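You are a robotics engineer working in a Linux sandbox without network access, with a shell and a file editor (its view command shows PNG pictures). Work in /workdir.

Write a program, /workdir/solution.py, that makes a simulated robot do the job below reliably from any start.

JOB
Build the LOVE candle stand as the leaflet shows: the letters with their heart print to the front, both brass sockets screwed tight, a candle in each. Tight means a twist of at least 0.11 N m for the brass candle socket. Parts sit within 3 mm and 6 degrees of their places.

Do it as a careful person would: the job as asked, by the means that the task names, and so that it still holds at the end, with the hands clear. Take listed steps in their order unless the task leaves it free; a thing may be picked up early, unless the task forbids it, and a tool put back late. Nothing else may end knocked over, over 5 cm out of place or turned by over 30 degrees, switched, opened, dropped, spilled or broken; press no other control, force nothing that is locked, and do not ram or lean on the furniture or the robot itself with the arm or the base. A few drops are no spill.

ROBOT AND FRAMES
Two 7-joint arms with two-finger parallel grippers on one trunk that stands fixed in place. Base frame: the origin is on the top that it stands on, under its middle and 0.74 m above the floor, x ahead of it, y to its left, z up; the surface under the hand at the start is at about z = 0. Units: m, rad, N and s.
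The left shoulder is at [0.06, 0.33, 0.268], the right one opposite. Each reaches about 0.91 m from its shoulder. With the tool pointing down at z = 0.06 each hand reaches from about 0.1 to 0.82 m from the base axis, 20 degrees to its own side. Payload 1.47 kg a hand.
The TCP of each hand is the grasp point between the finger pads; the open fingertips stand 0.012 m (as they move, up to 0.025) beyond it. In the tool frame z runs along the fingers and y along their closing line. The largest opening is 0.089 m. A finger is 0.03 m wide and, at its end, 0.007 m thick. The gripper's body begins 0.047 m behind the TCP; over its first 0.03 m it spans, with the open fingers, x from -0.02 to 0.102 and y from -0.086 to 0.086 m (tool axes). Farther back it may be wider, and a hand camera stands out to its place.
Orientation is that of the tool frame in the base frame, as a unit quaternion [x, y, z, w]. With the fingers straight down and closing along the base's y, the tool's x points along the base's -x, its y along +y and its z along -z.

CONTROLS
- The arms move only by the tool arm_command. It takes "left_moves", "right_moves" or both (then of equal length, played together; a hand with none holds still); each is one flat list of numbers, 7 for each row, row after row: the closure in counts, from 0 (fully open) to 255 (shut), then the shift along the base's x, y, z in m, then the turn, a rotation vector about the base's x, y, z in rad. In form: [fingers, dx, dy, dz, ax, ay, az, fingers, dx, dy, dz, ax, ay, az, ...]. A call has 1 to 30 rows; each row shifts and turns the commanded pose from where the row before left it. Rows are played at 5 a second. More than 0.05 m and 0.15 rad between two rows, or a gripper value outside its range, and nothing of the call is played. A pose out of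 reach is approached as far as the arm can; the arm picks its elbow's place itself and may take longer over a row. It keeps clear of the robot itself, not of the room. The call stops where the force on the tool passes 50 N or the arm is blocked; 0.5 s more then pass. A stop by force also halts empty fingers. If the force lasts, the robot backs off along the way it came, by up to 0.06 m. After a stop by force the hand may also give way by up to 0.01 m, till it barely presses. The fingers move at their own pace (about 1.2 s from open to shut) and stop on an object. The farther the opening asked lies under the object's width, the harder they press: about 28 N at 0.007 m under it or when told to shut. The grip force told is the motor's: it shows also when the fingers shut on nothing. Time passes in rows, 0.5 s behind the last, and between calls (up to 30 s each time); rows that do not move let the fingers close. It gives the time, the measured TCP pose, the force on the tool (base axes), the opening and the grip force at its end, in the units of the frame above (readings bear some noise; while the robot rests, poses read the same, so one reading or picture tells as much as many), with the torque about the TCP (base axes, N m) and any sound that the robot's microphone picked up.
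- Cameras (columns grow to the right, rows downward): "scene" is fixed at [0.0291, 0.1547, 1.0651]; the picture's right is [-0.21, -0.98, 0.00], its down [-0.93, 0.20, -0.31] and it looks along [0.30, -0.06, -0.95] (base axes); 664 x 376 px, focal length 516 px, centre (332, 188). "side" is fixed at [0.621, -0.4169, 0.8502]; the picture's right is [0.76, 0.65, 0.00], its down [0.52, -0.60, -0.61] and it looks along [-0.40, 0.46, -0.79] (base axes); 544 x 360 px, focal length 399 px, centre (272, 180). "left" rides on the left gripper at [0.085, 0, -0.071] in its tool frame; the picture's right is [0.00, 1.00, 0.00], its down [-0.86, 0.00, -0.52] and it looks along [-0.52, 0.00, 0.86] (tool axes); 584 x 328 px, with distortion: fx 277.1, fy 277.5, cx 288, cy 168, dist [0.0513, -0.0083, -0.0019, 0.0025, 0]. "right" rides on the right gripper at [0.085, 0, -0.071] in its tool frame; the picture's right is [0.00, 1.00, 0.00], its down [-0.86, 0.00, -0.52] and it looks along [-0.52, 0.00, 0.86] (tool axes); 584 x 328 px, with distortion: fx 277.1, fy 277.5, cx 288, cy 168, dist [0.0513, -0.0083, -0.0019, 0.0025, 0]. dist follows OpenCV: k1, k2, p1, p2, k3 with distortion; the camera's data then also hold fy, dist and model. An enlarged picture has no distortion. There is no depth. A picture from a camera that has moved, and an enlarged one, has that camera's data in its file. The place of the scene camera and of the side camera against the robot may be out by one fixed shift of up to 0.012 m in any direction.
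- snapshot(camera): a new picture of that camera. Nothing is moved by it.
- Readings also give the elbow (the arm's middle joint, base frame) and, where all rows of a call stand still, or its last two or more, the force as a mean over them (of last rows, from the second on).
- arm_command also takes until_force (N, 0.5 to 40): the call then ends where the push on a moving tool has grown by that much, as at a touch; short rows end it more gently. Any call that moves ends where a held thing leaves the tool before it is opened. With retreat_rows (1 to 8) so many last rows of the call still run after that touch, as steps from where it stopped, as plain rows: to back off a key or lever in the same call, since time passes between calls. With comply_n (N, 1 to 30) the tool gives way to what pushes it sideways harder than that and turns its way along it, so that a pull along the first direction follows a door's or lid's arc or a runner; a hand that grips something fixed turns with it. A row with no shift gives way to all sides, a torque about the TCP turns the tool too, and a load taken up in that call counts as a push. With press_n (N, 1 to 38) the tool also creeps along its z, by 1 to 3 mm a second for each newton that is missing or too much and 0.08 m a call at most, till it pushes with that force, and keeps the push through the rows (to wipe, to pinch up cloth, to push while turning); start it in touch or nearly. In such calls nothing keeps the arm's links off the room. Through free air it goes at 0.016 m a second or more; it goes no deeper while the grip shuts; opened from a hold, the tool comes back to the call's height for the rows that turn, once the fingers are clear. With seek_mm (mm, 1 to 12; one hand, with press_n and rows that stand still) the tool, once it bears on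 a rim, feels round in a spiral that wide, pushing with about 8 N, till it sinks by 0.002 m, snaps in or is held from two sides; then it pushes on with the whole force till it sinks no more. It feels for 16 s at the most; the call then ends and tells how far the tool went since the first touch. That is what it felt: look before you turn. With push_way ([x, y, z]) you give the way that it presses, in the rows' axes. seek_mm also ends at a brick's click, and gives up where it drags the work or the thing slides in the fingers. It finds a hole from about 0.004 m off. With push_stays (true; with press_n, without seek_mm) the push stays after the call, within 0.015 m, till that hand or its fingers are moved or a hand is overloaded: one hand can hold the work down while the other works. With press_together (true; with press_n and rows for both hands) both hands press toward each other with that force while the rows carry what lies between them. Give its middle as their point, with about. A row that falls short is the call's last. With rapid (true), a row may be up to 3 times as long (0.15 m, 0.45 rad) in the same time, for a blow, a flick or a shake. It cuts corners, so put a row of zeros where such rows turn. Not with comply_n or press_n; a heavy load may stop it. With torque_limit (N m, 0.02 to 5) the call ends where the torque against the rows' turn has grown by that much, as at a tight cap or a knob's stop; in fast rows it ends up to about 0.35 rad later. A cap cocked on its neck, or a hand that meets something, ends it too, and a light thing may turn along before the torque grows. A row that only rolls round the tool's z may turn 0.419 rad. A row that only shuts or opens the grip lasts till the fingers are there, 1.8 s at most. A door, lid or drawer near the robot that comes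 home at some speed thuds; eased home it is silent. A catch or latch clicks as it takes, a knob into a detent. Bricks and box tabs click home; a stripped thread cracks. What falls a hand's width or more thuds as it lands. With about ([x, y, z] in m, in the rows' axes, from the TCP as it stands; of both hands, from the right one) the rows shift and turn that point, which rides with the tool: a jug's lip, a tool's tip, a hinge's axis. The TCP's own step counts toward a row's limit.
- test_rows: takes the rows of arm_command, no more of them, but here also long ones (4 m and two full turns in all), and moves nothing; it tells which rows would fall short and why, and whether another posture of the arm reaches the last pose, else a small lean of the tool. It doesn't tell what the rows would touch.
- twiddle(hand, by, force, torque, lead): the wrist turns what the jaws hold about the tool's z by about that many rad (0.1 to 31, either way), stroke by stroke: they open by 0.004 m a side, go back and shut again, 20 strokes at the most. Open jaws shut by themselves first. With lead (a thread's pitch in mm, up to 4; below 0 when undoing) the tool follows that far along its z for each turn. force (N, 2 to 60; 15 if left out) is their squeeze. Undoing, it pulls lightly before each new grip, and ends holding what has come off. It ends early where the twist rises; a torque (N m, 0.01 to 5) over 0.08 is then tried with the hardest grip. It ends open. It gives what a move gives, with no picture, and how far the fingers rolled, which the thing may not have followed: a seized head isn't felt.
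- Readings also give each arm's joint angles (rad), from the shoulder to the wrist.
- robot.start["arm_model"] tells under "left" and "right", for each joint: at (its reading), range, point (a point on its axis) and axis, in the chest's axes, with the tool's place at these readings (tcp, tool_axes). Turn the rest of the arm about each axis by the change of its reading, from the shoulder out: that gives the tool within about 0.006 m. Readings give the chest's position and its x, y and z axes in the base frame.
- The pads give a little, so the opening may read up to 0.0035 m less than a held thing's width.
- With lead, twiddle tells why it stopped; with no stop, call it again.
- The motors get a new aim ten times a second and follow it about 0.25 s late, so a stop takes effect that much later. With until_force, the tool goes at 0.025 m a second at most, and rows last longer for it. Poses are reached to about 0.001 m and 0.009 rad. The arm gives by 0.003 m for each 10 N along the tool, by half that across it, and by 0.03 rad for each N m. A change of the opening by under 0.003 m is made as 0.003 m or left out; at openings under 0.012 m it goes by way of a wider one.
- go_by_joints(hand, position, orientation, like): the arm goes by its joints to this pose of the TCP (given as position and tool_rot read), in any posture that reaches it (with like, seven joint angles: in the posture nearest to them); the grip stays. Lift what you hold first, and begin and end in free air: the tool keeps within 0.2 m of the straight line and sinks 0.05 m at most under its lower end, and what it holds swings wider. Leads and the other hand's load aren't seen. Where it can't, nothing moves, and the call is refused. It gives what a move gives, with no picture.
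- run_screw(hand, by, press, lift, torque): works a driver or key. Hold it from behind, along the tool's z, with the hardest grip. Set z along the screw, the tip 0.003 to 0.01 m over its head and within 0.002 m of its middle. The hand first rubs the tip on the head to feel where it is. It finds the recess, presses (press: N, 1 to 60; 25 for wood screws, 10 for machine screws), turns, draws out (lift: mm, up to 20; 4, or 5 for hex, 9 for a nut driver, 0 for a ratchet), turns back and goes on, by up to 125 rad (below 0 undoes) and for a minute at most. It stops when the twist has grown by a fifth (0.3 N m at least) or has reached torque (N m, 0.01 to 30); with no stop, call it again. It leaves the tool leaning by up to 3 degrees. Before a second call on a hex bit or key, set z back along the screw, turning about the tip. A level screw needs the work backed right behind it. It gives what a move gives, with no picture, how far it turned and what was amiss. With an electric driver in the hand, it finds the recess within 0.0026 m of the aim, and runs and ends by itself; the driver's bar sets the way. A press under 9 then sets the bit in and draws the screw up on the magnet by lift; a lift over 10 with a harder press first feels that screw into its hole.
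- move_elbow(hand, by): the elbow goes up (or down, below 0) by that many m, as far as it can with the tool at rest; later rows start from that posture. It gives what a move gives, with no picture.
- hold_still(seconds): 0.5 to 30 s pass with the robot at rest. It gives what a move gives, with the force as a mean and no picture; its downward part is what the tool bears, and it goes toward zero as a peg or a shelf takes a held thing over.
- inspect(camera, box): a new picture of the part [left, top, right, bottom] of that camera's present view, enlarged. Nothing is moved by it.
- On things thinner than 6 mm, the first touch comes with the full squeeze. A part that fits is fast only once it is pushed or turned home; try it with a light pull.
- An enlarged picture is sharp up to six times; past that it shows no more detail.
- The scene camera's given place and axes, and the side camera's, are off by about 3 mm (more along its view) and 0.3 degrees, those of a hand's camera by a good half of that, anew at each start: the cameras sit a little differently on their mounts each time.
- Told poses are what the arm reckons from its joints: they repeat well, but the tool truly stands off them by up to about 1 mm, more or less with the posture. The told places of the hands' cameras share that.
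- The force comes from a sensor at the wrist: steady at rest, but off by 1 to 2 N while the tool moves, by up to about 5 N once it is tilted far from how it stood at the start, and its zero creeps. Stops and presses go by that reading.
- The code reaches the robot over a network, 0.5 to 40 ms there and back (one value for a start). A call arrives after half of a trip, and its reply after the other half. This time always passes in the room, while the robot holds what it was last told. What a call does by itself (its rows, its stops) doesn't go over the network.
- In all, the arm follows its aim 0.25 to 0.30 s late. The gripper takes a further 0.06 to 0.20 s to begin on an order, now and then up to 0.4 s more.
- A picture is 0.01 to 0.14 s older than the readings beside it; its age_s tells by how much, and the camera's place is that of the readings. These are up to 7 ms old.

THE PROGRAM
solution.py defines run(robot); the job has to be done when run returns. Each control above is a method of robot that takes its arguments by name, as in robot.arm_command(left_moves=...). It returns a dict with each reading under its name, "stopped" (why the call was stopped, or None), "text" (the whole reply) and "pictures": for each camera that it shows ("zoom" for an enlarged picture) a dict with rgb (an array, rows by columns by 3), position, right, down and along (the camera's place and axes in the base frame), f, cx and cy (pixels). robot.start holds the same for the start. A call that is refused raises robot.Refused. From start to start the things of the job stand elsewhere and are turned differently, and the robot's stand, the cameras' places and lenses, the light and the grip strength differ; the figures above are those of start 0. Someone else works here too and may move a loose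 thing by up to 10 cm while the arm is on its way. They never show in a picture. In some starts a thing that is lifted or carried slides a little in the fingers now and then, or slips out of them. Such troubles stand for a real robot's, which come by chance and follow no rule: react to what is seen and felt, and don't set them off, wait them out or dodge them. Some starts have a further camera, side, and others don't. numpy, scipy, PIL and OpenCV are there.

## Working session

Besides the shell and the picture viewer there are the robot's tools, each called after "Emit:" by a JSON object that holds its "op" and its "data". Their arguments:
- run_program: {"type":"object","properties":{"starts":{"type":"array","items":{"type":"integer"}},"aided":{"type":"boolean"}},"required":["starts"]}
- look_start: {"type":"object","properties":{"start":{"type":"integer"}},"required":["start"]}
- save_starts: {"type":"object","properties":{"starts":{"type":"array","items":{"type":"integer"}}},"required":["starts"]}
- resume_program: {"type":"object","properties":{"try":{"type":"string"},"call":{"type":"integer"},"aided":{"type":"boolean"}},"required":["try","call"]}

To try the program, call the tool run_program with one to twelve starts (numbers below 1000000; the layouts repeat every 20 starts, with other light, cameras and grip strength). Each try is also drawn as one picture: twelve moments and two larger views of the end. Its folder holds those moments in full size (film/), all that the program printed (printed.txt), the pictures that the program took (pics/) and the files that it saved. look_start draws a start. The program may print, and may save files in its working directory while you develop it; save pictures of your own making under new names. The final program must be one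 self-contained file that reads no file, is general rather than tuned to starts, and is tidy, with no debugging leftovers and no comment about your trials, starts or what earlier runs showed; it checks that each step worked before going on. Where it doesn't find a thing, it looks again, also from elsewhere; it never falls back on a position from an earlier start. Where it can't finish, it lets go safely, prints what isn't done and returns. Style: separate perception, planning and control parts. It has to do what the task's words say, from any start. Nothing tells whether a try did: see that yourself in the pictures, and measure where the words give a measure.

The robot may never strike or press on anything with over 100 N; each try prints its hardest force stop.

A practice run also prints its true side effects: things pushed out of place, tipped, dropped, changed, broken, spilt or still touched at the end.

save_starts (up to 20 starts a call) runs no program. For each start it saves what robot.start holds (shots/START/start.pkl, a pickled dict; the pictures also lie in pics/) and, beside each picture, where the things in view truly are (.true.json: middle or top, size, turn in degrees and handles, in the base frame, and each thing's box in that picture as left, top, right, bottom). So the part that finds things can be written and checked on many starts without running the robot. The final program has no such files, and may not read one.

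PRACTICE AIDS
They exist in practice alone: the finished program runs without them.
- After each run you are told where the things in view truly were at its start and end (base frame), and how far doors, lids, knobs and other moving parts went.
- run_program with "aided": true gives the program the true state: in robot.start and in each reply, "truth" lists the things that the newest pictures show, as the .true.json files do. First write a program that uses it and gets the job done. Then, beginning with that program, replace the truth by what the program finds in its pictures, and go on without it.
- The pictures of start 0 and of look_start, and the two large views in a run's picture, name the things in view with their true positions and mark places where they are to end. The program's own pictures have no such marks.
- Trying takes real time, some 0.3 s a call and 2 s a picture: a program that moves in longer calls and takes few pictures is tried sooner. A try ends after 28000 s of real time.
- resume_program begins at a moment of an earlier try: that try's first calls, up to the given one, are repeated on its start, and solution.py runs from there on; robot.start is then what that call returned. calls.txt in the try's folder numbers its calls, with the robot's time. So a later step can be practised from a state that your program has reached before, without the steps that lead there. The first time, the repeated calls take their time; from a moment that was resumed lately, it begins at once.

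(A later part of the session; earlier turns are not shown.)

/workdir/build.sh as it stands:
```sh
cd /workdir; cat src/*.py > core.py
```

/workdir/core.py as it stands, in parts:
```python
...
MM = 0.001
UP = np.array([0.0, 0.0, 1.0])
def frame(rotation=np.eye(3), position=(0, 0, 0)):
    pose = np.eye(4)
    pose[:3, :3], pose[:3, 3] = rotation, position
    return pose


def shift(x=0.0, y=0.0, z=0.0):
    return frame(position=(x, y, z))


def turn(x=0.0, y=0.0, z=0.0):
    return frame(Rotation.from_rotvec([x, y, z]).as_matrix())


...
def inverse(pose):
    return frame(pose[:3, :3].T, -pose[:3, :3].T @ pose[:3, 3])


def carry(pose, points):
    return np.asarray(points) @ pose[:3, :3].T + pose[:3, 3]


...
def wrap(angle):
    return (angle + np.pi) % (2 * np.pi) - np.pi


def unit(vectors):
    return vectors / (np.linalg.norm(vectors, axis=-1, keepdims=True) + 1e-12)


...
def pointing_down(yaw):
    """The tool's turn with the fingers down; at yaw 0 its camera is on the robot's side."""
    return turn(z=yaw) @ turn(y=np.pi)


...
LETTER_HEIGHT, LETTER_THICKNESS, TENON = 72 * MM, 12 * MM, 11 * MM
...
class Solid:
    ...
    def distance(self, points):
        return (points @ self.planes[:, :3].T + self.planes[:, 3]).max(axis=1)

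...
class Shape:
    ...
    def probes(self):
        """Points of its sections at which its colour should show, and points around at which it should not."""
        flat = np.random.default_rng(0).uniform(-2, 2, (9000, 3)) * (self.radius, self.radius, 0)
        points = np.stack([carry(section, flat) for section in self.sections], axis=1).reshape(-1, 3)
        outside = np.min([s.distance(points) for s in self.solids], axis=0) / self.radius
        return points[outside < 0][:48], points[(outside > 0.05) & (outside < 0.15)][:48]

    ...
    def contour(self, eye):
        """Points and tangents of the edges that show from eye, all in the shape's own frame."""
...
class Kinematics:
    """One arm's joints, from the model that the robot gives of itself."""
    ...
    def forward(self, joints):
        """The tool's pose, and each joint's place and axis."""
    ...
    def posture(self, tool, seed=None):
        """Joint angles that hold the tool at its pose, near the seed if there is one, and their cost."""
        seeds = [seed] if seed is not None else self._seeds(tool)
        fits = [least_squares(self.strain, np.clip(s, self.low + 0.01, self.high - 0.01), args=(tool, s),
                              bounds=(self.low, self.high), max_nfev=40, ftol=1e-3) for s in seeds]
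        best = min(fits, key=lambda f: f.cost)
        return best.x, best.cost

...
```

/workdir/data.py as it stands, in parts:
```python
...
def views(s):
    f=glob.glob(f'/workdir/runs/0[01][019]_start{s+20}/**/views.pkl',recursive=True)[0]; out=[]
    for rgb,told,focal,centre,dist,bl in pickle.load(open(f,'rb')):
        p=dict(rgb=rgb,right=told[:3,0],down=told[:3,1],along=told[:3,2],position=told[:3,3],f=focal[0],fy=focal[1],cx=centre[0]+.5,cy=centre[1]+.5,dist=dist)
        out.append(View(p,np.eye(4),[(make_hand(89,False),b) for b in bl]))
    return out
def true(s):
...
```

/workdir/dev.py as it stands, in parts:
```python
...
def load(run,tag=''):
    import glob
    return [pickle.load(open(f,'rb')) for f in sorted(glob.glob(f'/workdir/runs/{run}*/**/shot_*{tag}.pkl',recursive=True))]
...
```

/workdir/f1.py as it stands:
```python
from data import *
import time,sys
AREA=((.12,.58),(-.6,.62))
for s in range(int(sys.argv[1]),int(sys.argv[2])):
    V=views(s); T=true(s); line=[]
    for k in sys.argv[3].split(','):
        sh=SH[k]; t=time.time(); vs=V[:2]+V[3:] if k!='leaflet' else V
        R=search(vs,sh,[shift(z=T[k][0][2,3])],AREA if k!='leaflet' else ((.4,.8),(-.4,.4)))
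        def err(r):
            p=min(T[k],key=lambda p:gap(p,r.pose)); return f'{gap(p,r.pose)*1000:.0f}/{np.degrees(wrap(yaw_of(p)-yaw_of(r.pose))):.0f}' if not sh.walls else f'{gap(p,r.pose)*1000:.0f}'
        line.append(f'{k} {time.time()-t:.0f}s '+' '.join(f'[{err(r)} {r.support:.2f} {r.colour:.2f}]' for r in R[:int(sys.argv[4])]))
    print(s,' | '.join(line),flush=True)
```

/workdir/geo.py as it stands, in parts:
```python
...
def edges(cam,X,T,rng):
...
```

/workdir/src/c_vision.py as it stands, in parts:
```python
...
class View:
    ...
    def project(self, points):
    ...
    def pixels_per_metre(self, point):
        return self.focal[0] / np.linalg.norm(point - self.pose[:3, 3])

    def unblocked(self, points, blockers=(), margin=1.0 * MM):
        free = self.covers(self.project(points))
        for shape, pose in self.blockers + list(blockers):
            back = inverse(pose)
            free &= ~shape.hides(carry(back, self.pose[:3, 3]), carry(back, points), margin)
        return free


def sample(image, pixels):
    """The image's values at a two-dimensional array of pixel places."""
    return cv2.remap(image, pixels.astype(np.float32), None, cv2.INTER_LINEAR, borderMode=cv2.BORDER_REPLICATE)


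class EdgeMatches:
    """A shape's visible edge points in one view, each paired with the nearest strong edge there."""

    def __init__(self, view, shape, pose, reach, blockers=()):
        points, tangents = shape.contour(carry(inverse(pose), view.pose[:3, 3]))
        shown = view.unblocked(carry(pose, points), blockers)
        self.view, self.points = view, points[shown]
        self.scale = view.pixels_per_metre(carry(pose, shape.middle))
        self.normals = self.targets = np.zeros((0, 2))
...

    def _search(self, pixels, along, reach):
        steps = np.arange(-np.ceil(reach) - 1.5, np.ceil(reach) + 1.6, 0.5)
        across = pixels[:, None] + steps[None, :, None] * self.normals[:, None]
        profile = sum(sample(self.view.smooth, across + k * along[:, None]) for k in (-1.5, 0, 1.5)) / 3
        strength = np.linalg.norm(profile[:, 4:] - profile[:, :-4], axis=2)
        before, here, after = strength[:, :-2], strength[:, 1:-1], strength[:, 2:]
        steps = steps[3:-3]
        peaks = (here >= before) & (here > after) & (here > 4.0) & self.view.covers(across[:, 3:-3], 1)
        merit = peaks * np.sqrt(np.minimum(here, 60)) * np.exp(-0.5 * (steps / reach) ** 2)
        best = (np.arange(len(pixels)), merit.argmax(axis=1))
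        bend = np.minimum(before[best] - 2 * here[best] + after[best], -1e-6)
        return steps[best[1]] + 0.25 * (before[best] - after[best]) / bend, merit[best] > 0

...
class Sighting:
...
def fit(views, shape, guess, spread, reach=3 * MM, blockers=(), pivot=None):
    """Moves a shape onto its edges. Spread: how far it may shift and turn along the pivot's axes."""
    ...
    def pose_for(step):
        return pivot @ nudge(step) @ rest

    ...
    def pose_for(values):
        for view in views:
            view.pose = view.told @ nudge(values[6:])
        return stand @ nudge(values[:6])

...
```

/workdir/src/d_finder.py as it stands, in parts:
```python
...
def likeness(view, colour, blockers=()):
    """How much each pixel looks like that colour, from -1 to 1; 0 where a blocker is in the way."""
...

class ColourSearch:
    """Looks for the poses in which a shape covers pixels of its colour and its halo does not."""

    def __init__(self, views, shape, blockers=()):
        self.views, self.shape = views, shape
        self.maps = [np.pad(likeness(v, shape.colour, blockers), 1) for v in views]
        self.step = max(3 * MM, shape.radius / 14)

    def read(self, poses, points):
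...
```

```bash
cd /workdir && cat > t_ik.py <<'E'
from data import *
import time
d=pickle.load(open('shots/0/start.pkl','rb')); chest=frame(np.array(d['chest axes']).T,d['chest position'])
K={h:Kinematics(d['arm_model'][h],chest) for h in ('left','right')}
print(K['left'].low,K['left'].high); print(K['left'].forward(np.array([0,0,0,0,0,0,0.]))[1])
for s,k in ((2,'E'),(3,'E'),(8,'O'),(9,'E'),(14,'E'),(1,'O'),(10,'O')):
    p=true(s)[k][0]; print(s,k,p[:2,3])
    for h,z,pitch in (('left',.04,0),('left',.055,0),('left',.05,.26),('left',.05,.5),('left',.05,-.26),('right',.04,0)):
        out=[]
        for hd in (np.pi,0):
            T=p@shift(z=z)@pointing_down(hd)@turn(y=pitch); t=time.time(); q,c=K[h].posture(T)
            out.append(f'{c:5.2f} j3 {q[2]:5.2f} j4 {q[3]:.2f} elb {K[h].forward(q)[1][3].round(2)} camz {(T@shift(x=.085,z=-.071))[2,3]:.2f}')
        print('   ',h,z,pitch,' | '.join(out))
print(time.time()-t)
E
python t_ik.py; grep -h -i "short\|reach" runs/008_start14/printed.txt | cut -c1-400 | head -8
```

```text
[-3.0543 -2.0246 -3.0543 -0.0524 -3.0543 -1.6581 -3.0543] [3.0543 2.0595 3.0543 3.1591 3.0543 3.1067 3.0543]
[[ 0.0602  0.3299  0.2678]
 [ 0.0602  0.3299  0.2678]
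 [ 0.0603  0.3299  0.5609]
 [ 0.1128  0.3299  0.5609]
 [ 0.0354  0.3299  0.9034]
 [ 0.0354  0.3299  0.9034]
 [-0.0406  0.3299  1.0004]]
2 E [0.231 0.306]
    left 0.04 0  2.89 j3  1.37 j4 3.15 elb [-0.14  0.11  0.23] camz 0.13 |  2.90 j3  1.37 j4 3.15 elb [-0.14  0.11  0.23] camz 0.13
    left 0.055 0  2.41 j3  1.18 j4 3.15 elb [-0.15  0.12  0.29] camz 0.14 |  2.42 j3  1.18 j4 3.15 elb [-0.15  0.12  0.29] camz 0.14
    left 0.05 0.26  5.33 j3  1.22 j4 3.16 elb [-0.05  0.05  0.24] camz 0.16 |  0.37 j3  1.30 j4 3.08 elb [-0.18  0.16  0.33] camz 0.16
    left 0.05 0.5  2.32 j3  0.70 j4 3.16 elb [-0.03  0.14  0.48] camz 0.17 |  0.01 j3  0.21 j4 3.04 elb [-0.03  0.36  0.55] camz 0.17
    left 0.05 -0.26  0.37 j3  1.30 j4 3.08 elb [-0.18  0.16  0.33] camz 0.11 |  5.34 j3  1.22 j4 3.16 elb [-0.05  0.05  0.24] camz 0.11
    right 0.04 0  2.02 j3 -0.04 j4 1.31 elb [ 0.12 -0.08  0.42] camz 0.13 |  1.10 j3  0.80 j4 1.27 elb [ 0.22 -0.11  0.39] camz 0.13
3 E [0.235 0.393]
    left 0.04 0  2.86 j3  0.95 j4 3.16 elb [-0.05  0.12  0.45] camz 0.13 |  2.87 j3  0.95 j4 3.16 elb [-0.05  0.12  0.45] camz 0.13
    left 0.055 0  2.51 j3  0.81 j4 3.16 elb [-0.07  0.13  0.45] camz 0.14 |  2.53 j3  0.81 j4 3.16 elb [-0.07  0.13  0.45] camz 0.14
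    left 0.05 0.26  1.15 j3  0.64 j4 3.12 elb [-0.01  0.15  0.49] camz 0.16 |  0.98 j3 -0.62 j4 3.13 elb [-0.11  0.42  0.5 ] camz 0.16
    left 0.05 0.5  0.01 j3  0.27 j4 3.06 elb [0.02 0.23 0.54] camz 0.17 |  0.01 j3 -0.25 j4 3.06 elb [-0.04  0.38  0.54] camz 0.17
    left 0.05 -0.26  0.97 j3 -0.62 j4 3.13 elb [-0.11  0.42  0.5 ] camz 0.11 |  1.15 j3  0.64 j4 3.12 elb [-0.01  0.15  0.49] camz 0.11
    right 0.04 0 121.77 j3 -0.01 j4 0.40 elb [ 0.13 -0.04  0.28] camz 0.13 | 122.10 j3  0.04 j4 0.40 elb [ 0.13 -0.04  0.28] camz 0.13
8 O [0.24  0.309]
    left 0.04 0  2.11 j3  1.17 j4 3.15 elb [-0.14  0.14  0.37] camz 0.13 |  2.13 j3  1.17 j4 3.15 elb [-0.14  0.14  0.37] camz 0.13
    left 0.055 0  1.68 j3  1.07 j4 3.14 elb [-0.15  0.14  0.37] camz 0.14 |  1.69 j3  1.07 j4 3.14 elb [-0.15  0.14  0.37] camz 0.14
    left 0.05 0.26  1.79 j3  0.82 j4 3.14 elb [-0.09  0.15  0.45] camz 0.16 |  0.42 j3  1.31 j4 3.08 elb [-0.18  0.16  0.34] camz 0.16
    left 0.05 0.5  0.22 j3  0.67 j4 3.09 elb [-0.01  0.18  0.51] camz 0.17 |  0.00 j3  0.13 j4 3.06 elb [-0.03  0.37  0.55] camz 0.17
    left 0.05 -0.26  0.42 j3  1.31 j4 3.08 elb [-0.18  0.16  0.34] camz 0.11 |  1.80 j3  0.82 j4 3.14 elb [-0.09  0.15  0.45] camz 0.11
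    right 0.04 0  2.06 j3  1.32 j4 1.19 elb [ 0.26 -0.12  0.32] camz 0.13 |  1.17 j3  0.79 j4 1.23 elb [ 0.22 -0.11  0.39] camz 0.13
9 E [0.24 0.36]
    left 0.04 0  2.90 j3  1.05 j4 3.16 elb [-0.09  0.12  0.42] camz 0.13 |  2.92 j3  1.05 j4 3.16 elb [-0.09  0.12  0.42] camz 0.13
    left 0.055 0  2.46 j3  0.91 j4 3.16 elb [-0.1   0.13  0.42] camz 0.14 |  2.47 j3  0.91 j4 3.16 elb [-0.1   0.13  0.42] camz 0.14
    left 0.05 0.26  0.49 j3  0.67 j4 3.10 elb [-0.03  0.16  0.5 ] camz 0.16 |  2.02 j3  1.46 j4 3.12 elb [-0.13  0.11  0.22] camz 0.16
    left 0.05 0.5  0.01 j3 -0.17 j4 3.04 elb [-0.03  0.3   0.55] camz 0.17 |  0.91 j3 -0.32 j4 3.13 elb [-0.05  0.42  0.53] camz 0.17
    left 0.05 -0.26  2.02 j3  1.46 j4 3.12 elb [-0.13  0.11  0.22] camz 0.11 |  0.49 j3  0.67 j4 3.10 elb [-0.03  0.16  0.5 ] camz 0.11
    right 0.04 0  3.94 j3 -0.33 j4 0.76 elb [ 0.11 -0.05  0.34] camz 0.13 |  2.96 j3  0.61 j4 0.74 elb [ 0.17 -0.06  0.33] camz 0.13
14 E [0.236 0.244]
    left 0.04 0  0.33 j3  1.28 j4 3.08 elb [-0.18  0.17  0.34] camz 0.13 |  0.33 j3  1.28 j4 3.08 elb [-0.18  0.17  0.34] camz 0.13
    left 0.055 0  0.22 j3  1.18 j4 3.07 elb [-0.18  0.18  0.34] camz 0.14 |  0.22 j3  1.18 j4 3.07 elb [-0.18  0.17  0.34] camz 0.14
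    left 0.05 0.26  2.19 j3  1.07 j4 3.16 elb [-0.16  0.15  0.36] camz 0.16 |  0.00 j3  0.06 j4 3.05 elb [-0.03  0.39  0.54] camz 0.16
    left 0.05 0.5  3.60 j3  1.04 j4 3.16 elb [-0.08  0.1   0.39] camz 0.17 |  0.01 j3  0.26 j4 2.91 elb [0.01 0.34 0.56] camz 0.17
    left 0.05 -0.26  0.00 j3 -0.01 j4 3.05 elb [-0.03  0.4   0.54] camz 0.11 |  2.21 j3  1.07 j4 3.16 elb [-0.16  0.15  0.36] camz 0.11
    right 0.04 0  0.96 j3 -0.20 j4 1.66 elb [ 0.1  -0.12  0.47] camz 0.13 |  0.25 j3  0.68 j4 1.63 elb [ 0.21 -0.15  0.45] camz 0.13
1 O [0.237 0.282]
    left 0.04 0  1.40 j3  1.25 j4 3.13 elb [-0.16  0.14  0.33] camz 0.13 |  1.41 j3  1.26 j4 3.13 elb [-0.16  0.14  0.33] camz 0.13
    left 0.055 0  1.05 j3  1.15 j4 3.12 elb [-0.17  0.15  0.33] camz 0.14 |  1.05 j3  1.15 j4 3.12 elb [-0.17  0.15  0.33] camz 0.14
    left 0.05 0.26  0.34 j3  0.85 j4 3.09 elb [-0.09  0.17  0.47] camz 0.16 |  0.60 j3  1.46 j4 3.10 elb [-0.2   0.2   0.22] camz 0.16
    left 0.05 0.5  0.00 j3 -0.14 j4 3.06 elb [-0.04  0.33  0.55] camz 0.17 |  0.68 j3 -0.07 j4 3.12 elb [-0.02  0.42  0.54] camz 0.17
    left 0.05 -0.26  0.59 j3  1.46 j4 3.10 elb [-0.2   0.2   0.22] camz 0.11 |  0.34 j3  0.85 j4 3.09 elb [-0.09  0.17  0.47] camz 0.11
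    right 0.04 0  0.67 j3  0.82 j4 1.41 elb [ 0.23 -0.13  0.41] camz 0.13 |  0.69 j3  0.71 j4 1.42 elb [ 0.21 -0.12  0.42] camz 0.13
10 O [0.24  0.315]
    left 0.04 0  2.30 j3  1.15 j4 3.15 elb [-0.14  0.13  0.38] camz 0.13 |  2.31 j3  1.15 j4 3.15 elb [-0.14  0.13  0.38] camz 0.13
    left 0.055 0  1.85 j3  1.05 j4 3.14 elb [-0.14  0.14  0.37] camz 0.14 |  1.86 j3  1.05 j4 3.14 elb [-0.14  0.14  0.37] camz 0.14
    left 0.05 0.26  0.61 j3  0.77 j4 3.11 elb [-0.07  0.16  0.48] camz 0.16 |  0.90 j3  1.46 j4 3.11 elb [-0.18  0.16  0.22] camz 0.16
    left 0.05 0.5  0.00 j3 -0.06 j4 3.06 elb [-0.04  0.3   0.55] camz 0.17 |  0.78 j3 -0.17 j4 3.12 elb [-0.03  0.42  0.53] camz 0.17
    left 0.05 -0.26  0.89 j3  1.46 j4 3.11 elb [-0.18  0.16  0.22] camz 0.11 |  0.62 j3  0.77 j4 3.11 elb [-0.07  0.16  0.48] camz 0.11
    right 0.04 0  1.81 j3  0.92 j4 1.18 elb [ 0.23 -0.1   0.37] camz 0.13 |  1.32 j3  0.77 j4 1.19 elb [ 0.21 -0.1   0.38] camz 0.13
0.0739583969116211
left elbow 5.8 [0.3608, 0.2796, 0.3014] [-0.0659, 0.306, 0.537] [-0.11 -0.62  0.2   2.37  0.12  1.38 -1.54] ['left hand out of reach, approached as far as the arm can: row 1']
right elbow 14.6 [0.3602, -0.2805, 0.2992] [-0.0661, -0.3099, 0.5373] [-0.08 -0.62  0.18  2.38  0.11  1.37  1.62] ['right hand out of reach, approached as far as the arm can: row 1']
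{'stopped': None, 'text': 'every row is in reach', 'every row is in reach': '', 'pictures': {}}
{'stopped': None, 'text': 'left hand would fall short: row 1, 2 (row 1: the arm is stretched; short by 0.278 m and 0.0 rad; no clear posture reaches the last pose from here)', 'left hand would fall short': 'row 1, 2 (row 1: the arm is stretched; short by 0.278 m and 0.0 rad; no clear posture reaches the last pose from here)', 'pictures': {}}
{'stopped': None, 'text': 'every row is in reach', 'every row is in reach': '', 'pictures': {}}
```

```bash
cd /workdir && python - <<'E'
s=open('src/d_finder.py').read()
a=s.index('class ColourSearch')
s=s[:a]+'''def edge_field(view):
    """Each pixel's edge strength, 0 to 1, as a vector at twice the angle of the edge's normal."""
    gx, gy = (cv2.Sobel(view.smooth, cv2.CV_32F, *order) / 8 for order in ((1, 0), (0, 1)))
    field = np.dstack([(gx * gx - gy * gy).sum(axis=2), (2 * gx * gy).sum(axis=2)])
    return field / ((gx * gx + gy * gy).sum(axis=2, keepdims=True) + 25)


def spread_over(shape, rest, places):
    """The resting pose with the shape's middle moved to each place, given as (x, y, yaw)."""
    poses = np.tile(np.eye(4), (len(places), 1, 1))
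    poses[:, :2, 3] = places[:, :2]
    poses[:, :3, :3] = Rotation.from_rotvec(np.outer(places[:, 2], UP)).as_matrix()
    return poses @ shift(*-carry(rest, shape.middle)[:2]) @ rest


def read(view, image, poses, points):
    """A picture-sized image's values at the points, for each of the poses; 0 outside the picture."""
    pixels = view.project(points @ poses[:, :3, :3].transpose(0, 2, 1) + poses[:, None, :3, 3])
    return cv2.remap(image, pixels.astype(np.float32), None, cv2.INTER_LINEAR)


class Matcher:
    """Scores many poses of one shape at once, by its colour and by its edges."""

    def __init__(self, views, shape, blockers=()):
        self.views, self.shape, self.blockers = views, shape, blockers
        self.colours = [likeness(view, shape.colour, blockers) for view in views]
        self.fields = [edge_field(view) for view in views]

    def colour(self, poses, points):
        return np.mean([read(v, alike, poses, points) for v, alike in zip(self.views, self.colours)], axis=0)

    def colour_score(self, poses):
        core, halo = self.shape.probes
        return self.colour(poses, core).mean(axis=1) - 0.7 * self.colour(poses, halo).mean(axis=1)

    def edge_score(self, poses, blur):
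        """For poses that all lie near the first."""
        scores, count = np.zeros(len(poses)), 30
        for view, field in zip(self.views, self.fields):
            points, along = visible_edges(view, self.shape, poses[0], self.blockers)
            points, (tx, ty) = points[::2], along[::2].T
            if len(points):
                sigma = max(0.7, blur * view.pixels_per_metre(carry(poses[0], self.shape.middle)))
                found = read(view, cv2.GaussianBlur(field, (0, 0), sigma), poses, points) * max(1.0, sigma / 1.6)
                scores += np.tanh(found[..., 0] * (ty * ty - tx * tx) - found[..., 1] * 2 * tx * ty).sum(axis=1)
                count += len(points)
        return scores / count

    def settle(self, pose_for, values, widths):
        """Improves a pose, made from the values, by trying random changes of dwindling width."""
        tries = np.random.default_rng(0).normal(size=(400, len(values)))
        tries[0] = 0
        for scale in (1.0, 0.7, 0.35, 0.15):
            options = values + scale * tries * widths
            poses = pose_for(options)
            score = self.edge_score(poses, 0.3 * scale * max(widths[:2])) + 0.3 * self.colour_score(poses)
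            values = options[score.argmax()]
        return pose_for(values[None])[0]

    def likely_places(self, rest, area, step, count):
        """The few most likely (x, y, yaw) of the shape at rest in an area, by its colour."""
        cells = np.array(list(itertools.product(*(np.arange(*side, step) for side in area), [0.0])))
        touched = [self.colour(spread_over(self.shape, rest, part), self.shape.probes[0]).max(axis=1) > 0.1
                   for part in np.array_split(cells, len(cells) // 20000 + 1)]
        cells = cells[np.concatenate(touched)][:30000]
        if not len(cells):
            return
        is_round = self.shape.walls and abs(rest[2, 2]) > 0.99
        layers = [cells + (0, 0, yaw) for yaw in ([0] if is_round else np.arange(36) * np.pi / 18)]
        places = np.vstack(layers)
        scores = np.concatenate([self.colour_score(spread_over(self.shape, rest, layer)) for layer in layers])
        for _ in range(count):
            if scores.max() > 0.1:
                place = places[scores.argmax()]
                near = np.linalg.norm(places[:, :2] - place[:2], axis=1) < 6 * step
                scores[near & (np.abs(wrap(places[:, 2] - place[2])) < 0.6)] = 0
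                yield place


def search(views, shape, rests, area, blockers=(), count=6, rocking=0.0):
    """Sightings of a shape at rest in an area, the best first. Rocking allows it some tilt, in rad."""
    matcher, sightings = Matcher(views, shape, blockers), []
    step = max(3 * MM, shape.radius / 14)
    widths = np.array([1.6 * step, 1.6 * step, min(0.25, 0.01 / shape.radius)])
    spread = [0.01, 0.01, rocking * shape.radius, rocking, rocking, 0.1]
    for rest in rests:
        for place in matcher.likely_places(rest, area, step, count):
            pose = matcher.settle(functools.partial(spread_over, shape, rest), place, widths)
            sightings.append(fit(views, shape, pose, spread, 2.5 * MM, blockers, shift(*carry(pose, shape.middle))))
    return sorted(sightings, key=lambda s: -s.support)


def print_faces_front(views, letter, pose, blockers=()):
    """Whether the hearts are on the side that the pose takes for the front; None if no view tells."""
    spots = np.array(list(itertools.product(np.arange(-25, 26, 2) * MM, [0], np.arange(3, 71, 2) * MM)))
    spots = spots[np.min([s.distance(spots) for s in letter.solids], axis=0) < -2.5 * MM]
    spots = spots[(letter.name != "O") | (np.hypot(spots[:, 0], spots[:, 2] - 39 * MM) > 20 * MM)]
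    votes = 0.0
    for view in views:
        toward = unit(carry(inverse(pose), view.pose[:3, 3]) - letter.middle)[1]
        face = carry(pose, spots + (0, np.sign(toward) * LETTER_THICKNESS / 2, 0))
        face = face[view.unblocked(face, blockers, 2 * MM)]
        if abs(toward) > 0.2 and len(face) > 0.4 * len(spots):
            green = np.log(sample(view.smooth, view.project(face)[None])[0, :, 1] + 1)
            printed = np.mean(green > np.percentile(green, 40) + 0.25) > 0.07
            votes += -toward if printed else toward
    return None if abs(votes) < 0.2 else votes > 0
'''
open('src/d_finder.py','w').write(s)
s=open('src/c_vision.py').read()
old=s[s.index('class EdgeMatches'):s.index('    def _search')]
new='''def visible_edges(view, shape, pose, blockers=()):
    """The shape's edge points that the view shows, and the way that each edge runs in the picture."""
    points, tangents = shape.contour(carry(inverse(pose), view.pose[:3, 3]))
    shown = view.unblocked(carry(pose, points), blockers)
    points, ahead = points[shown], points[shown] + 1e-4 * tangents[shown]
    return points, unit(view.project(carry(pose, ahead)) - view.project(carry(pose, points)))


class EdgeMatches:
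    """A shape's visible edge points in one view, each paired with the nearest strong edge there."""

    def __init__(self, view, shape, pose, reach, blockers=()):
        self.points, along = visible_edges(view, shape, pose, blockers)
        self.view, self.scale = view, view.pixels_per_metre(carry(pose, shape.middle))
        self.normals, self.targets = along[:, ::-1] * (-1, 1), view.project(carry(pose, self.points))
        self.found = np.zeros(0, bool)
        if len(self.points):
            offsets, self.found = self._search(self.targets, along, max(2.0, reach * self.scale))
            self.targets = self.targets + offsets[:, None] * self.normals

'''
open('src/c_vision.py','w').write(s.replace(old,new))
E
sh build.sh; sed -i 's/ {r.colour:.2f}//' f1.py
export OMP_NUM_THREADS=1 OPENBLAS_NUM_THREADS=1; time (python f1.py 0 10 "stand,leaflet,letter board,candle board" 2 > tmp/o1 2>&1 &  python f1.py 10 20 "stand,leaflet,letter board,candle board" 2 > tmp/o2 2>&1; wait); cat tmp/o1 tmp/o2 | sed 's/ [0-9]s / /g; s/0\././g; s/ board//g'
python -c "
from data import *
import geo
for s in (0,7,13):
  v=views(s)[3]
  print(s,v.pose[:3,3])
v=views(0)[3]
for px in ((226,285),(203,290),(252,290)):
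  d=v.pose[:3,:3]@np.r_[(np.array(px)-v.centre)/v.focal,1]; print(v.pose[:3,3]-d*v.pose[2,3]/d[2])
"
```

```text
0 stand [3/-0 .88] [56/-0 .68] | leaflet [11/0 .56] [244/-14 .28] | letter [691/128 .54] [691/38 .54] | candle [4/90 .84] [4/-0 .84]
1 stand [1/0 .89] [58/0 .72] | leaflet [5/0 .65] [175/-177 .26] | letter [2/-180 .83] [2/0 .83] | candle [3/-0 .91] [3/-90 .91]
2 stand [2/-0 .62] [58/-0 .52] | leaflet [4/0 .78] [194/44 .29] | letter [1/-0 .68] [1/90 .68] | candle [2/-180 .56] [2/90 .55]
3 stand [3/-0 .66] [60/-0 .54] | leaflet [3/0 .66] [247/-32 .21] | letter [2/90 .78] [629/110 .37] | candle [0/0 .67] [0/90 .66]
4 stand [0/-0 .61] [61/-0 .47] | leaflet [2/0 .67] [130/-144 .25] | letter [0/180 .75] [0/90 .75] | candle [2/90 .88] [2/0 .88]
5 stand [2/1 .59] [56/1 .47] | leaflet [9/0 .88] [167/-178 .38] | letter [4/90 .66] [640/79 .42] | candle [3/-90 .80] [2/0 .60]
6 stand [2/-0 .90] [2/-0 .90] | leaflet [10/-0 .65] [143/67 .29] | letter [2/90 .67] [2/-180 .66] | candle [2/90 .96] [2/-90 .95]
7 stand [3/-0 .83] [57/-0 .67] | leaflet [2/1 .63] [176/-177 .43] | letter [2/90 .75] [634/30 .38] | candle [4/-90 .70] [4/0 .70]
8 stand [2/-0 .61] [56/-0 .54] | leaflet [7/0 .57] [116/-35 .31] | letter [3/90 .51] [618/180 .39] | candle [3/90 .57] [3/0 .57]
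9 stand [2/0 .84] [59/0 .69] | leaflet [2/-0 .71] [123/-176 .35] | letter [2/-90 .77] [2/90 .77] | candle [0/90 .91] [0/180 .91]
10 stand [1/-0 .92] [59/-0 .77] | leaflet [5/-1 .61] [194/41 .28] | letter [1/89 .82] [1/179 .82] | candle [2/89 .73] [2/-1 .73]
11 stand [1/-0 .71] [1/-0 .71] | leaflet [6/0 .51] [5/-1 .49] | letter [2/-90 .53] [2/-0 .53] | candle [1/0 .70] [1/90 .70]
12 stand [2/-0 .76] [2/-0 .76] | leaflet [6/1 .70] [135/168 .31] | letter [4/180 .68] [1/90 .66] | candle [1/0 .94] [1/90 .94]
13 stand [1/1 .79] [59/0 .63] | leaflet [2/1 .52] [173/-8 .23] | letter [2/90 .67] [2/-180 .67] | candle [608/-180 .46] [608/90 .46]
14 stand [0/-1 .77] [57/-1 .64] | leaflet [7/0 .70] [139/179 .27] | letter [1/-180 .79] [1/0 .79] | candle [3/90 .73] [595/176 .59]
15 stand [1/0 .84] [1/0 .84] | leaflet [9/-0 .69] [135/-177 .27] | letter [1/179 .76] [1/89 .75] | candle [1/90 .75] [1/-90 .75]
16 stand [2/1 .45] [2/1 .45] | leaflet [7/0 .57] [185/2 .36] | letter [2/90 .66] [2/-90 .66] | candle [2/-0 .86] [2/180 .86]
17 stand [2/-0 .69] [54/0 .57] | leaflet [3/-0 .67] [190/-177 .45] | letter [3/-90 .73] [3/0 .73] | candle [1/90 .82] [1/-90 .82]
18 stand [2/-0 .81] [58/-0 .69] | leaflet [2/0 .44] [246/-50 .30] | letter [3/90 .58] [3/-180 .58] | candle [1/-90 .64] [1/-180 .64]
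19 stand [1/0 .90] [58/0 .74] | leaflet [5/-0 .65] [204/-55 .34] | letter [2/-180 .79] [2/-90 .79] | candle [1/0 .97] [1/-90 .97]
0 [0.5256 0.14   0.371 ]
7 [0.5252 0.1397 0.3723]
13 [0.5257 0.1381 0.3708]
[0.0128 0.0093 0.    ]
[-0.0267  0.046   0.    ]
[ 0.0242 -0.0457  0.    ]
real	1m30.804s
user	2m21.004s
sys	0m25.647s
```

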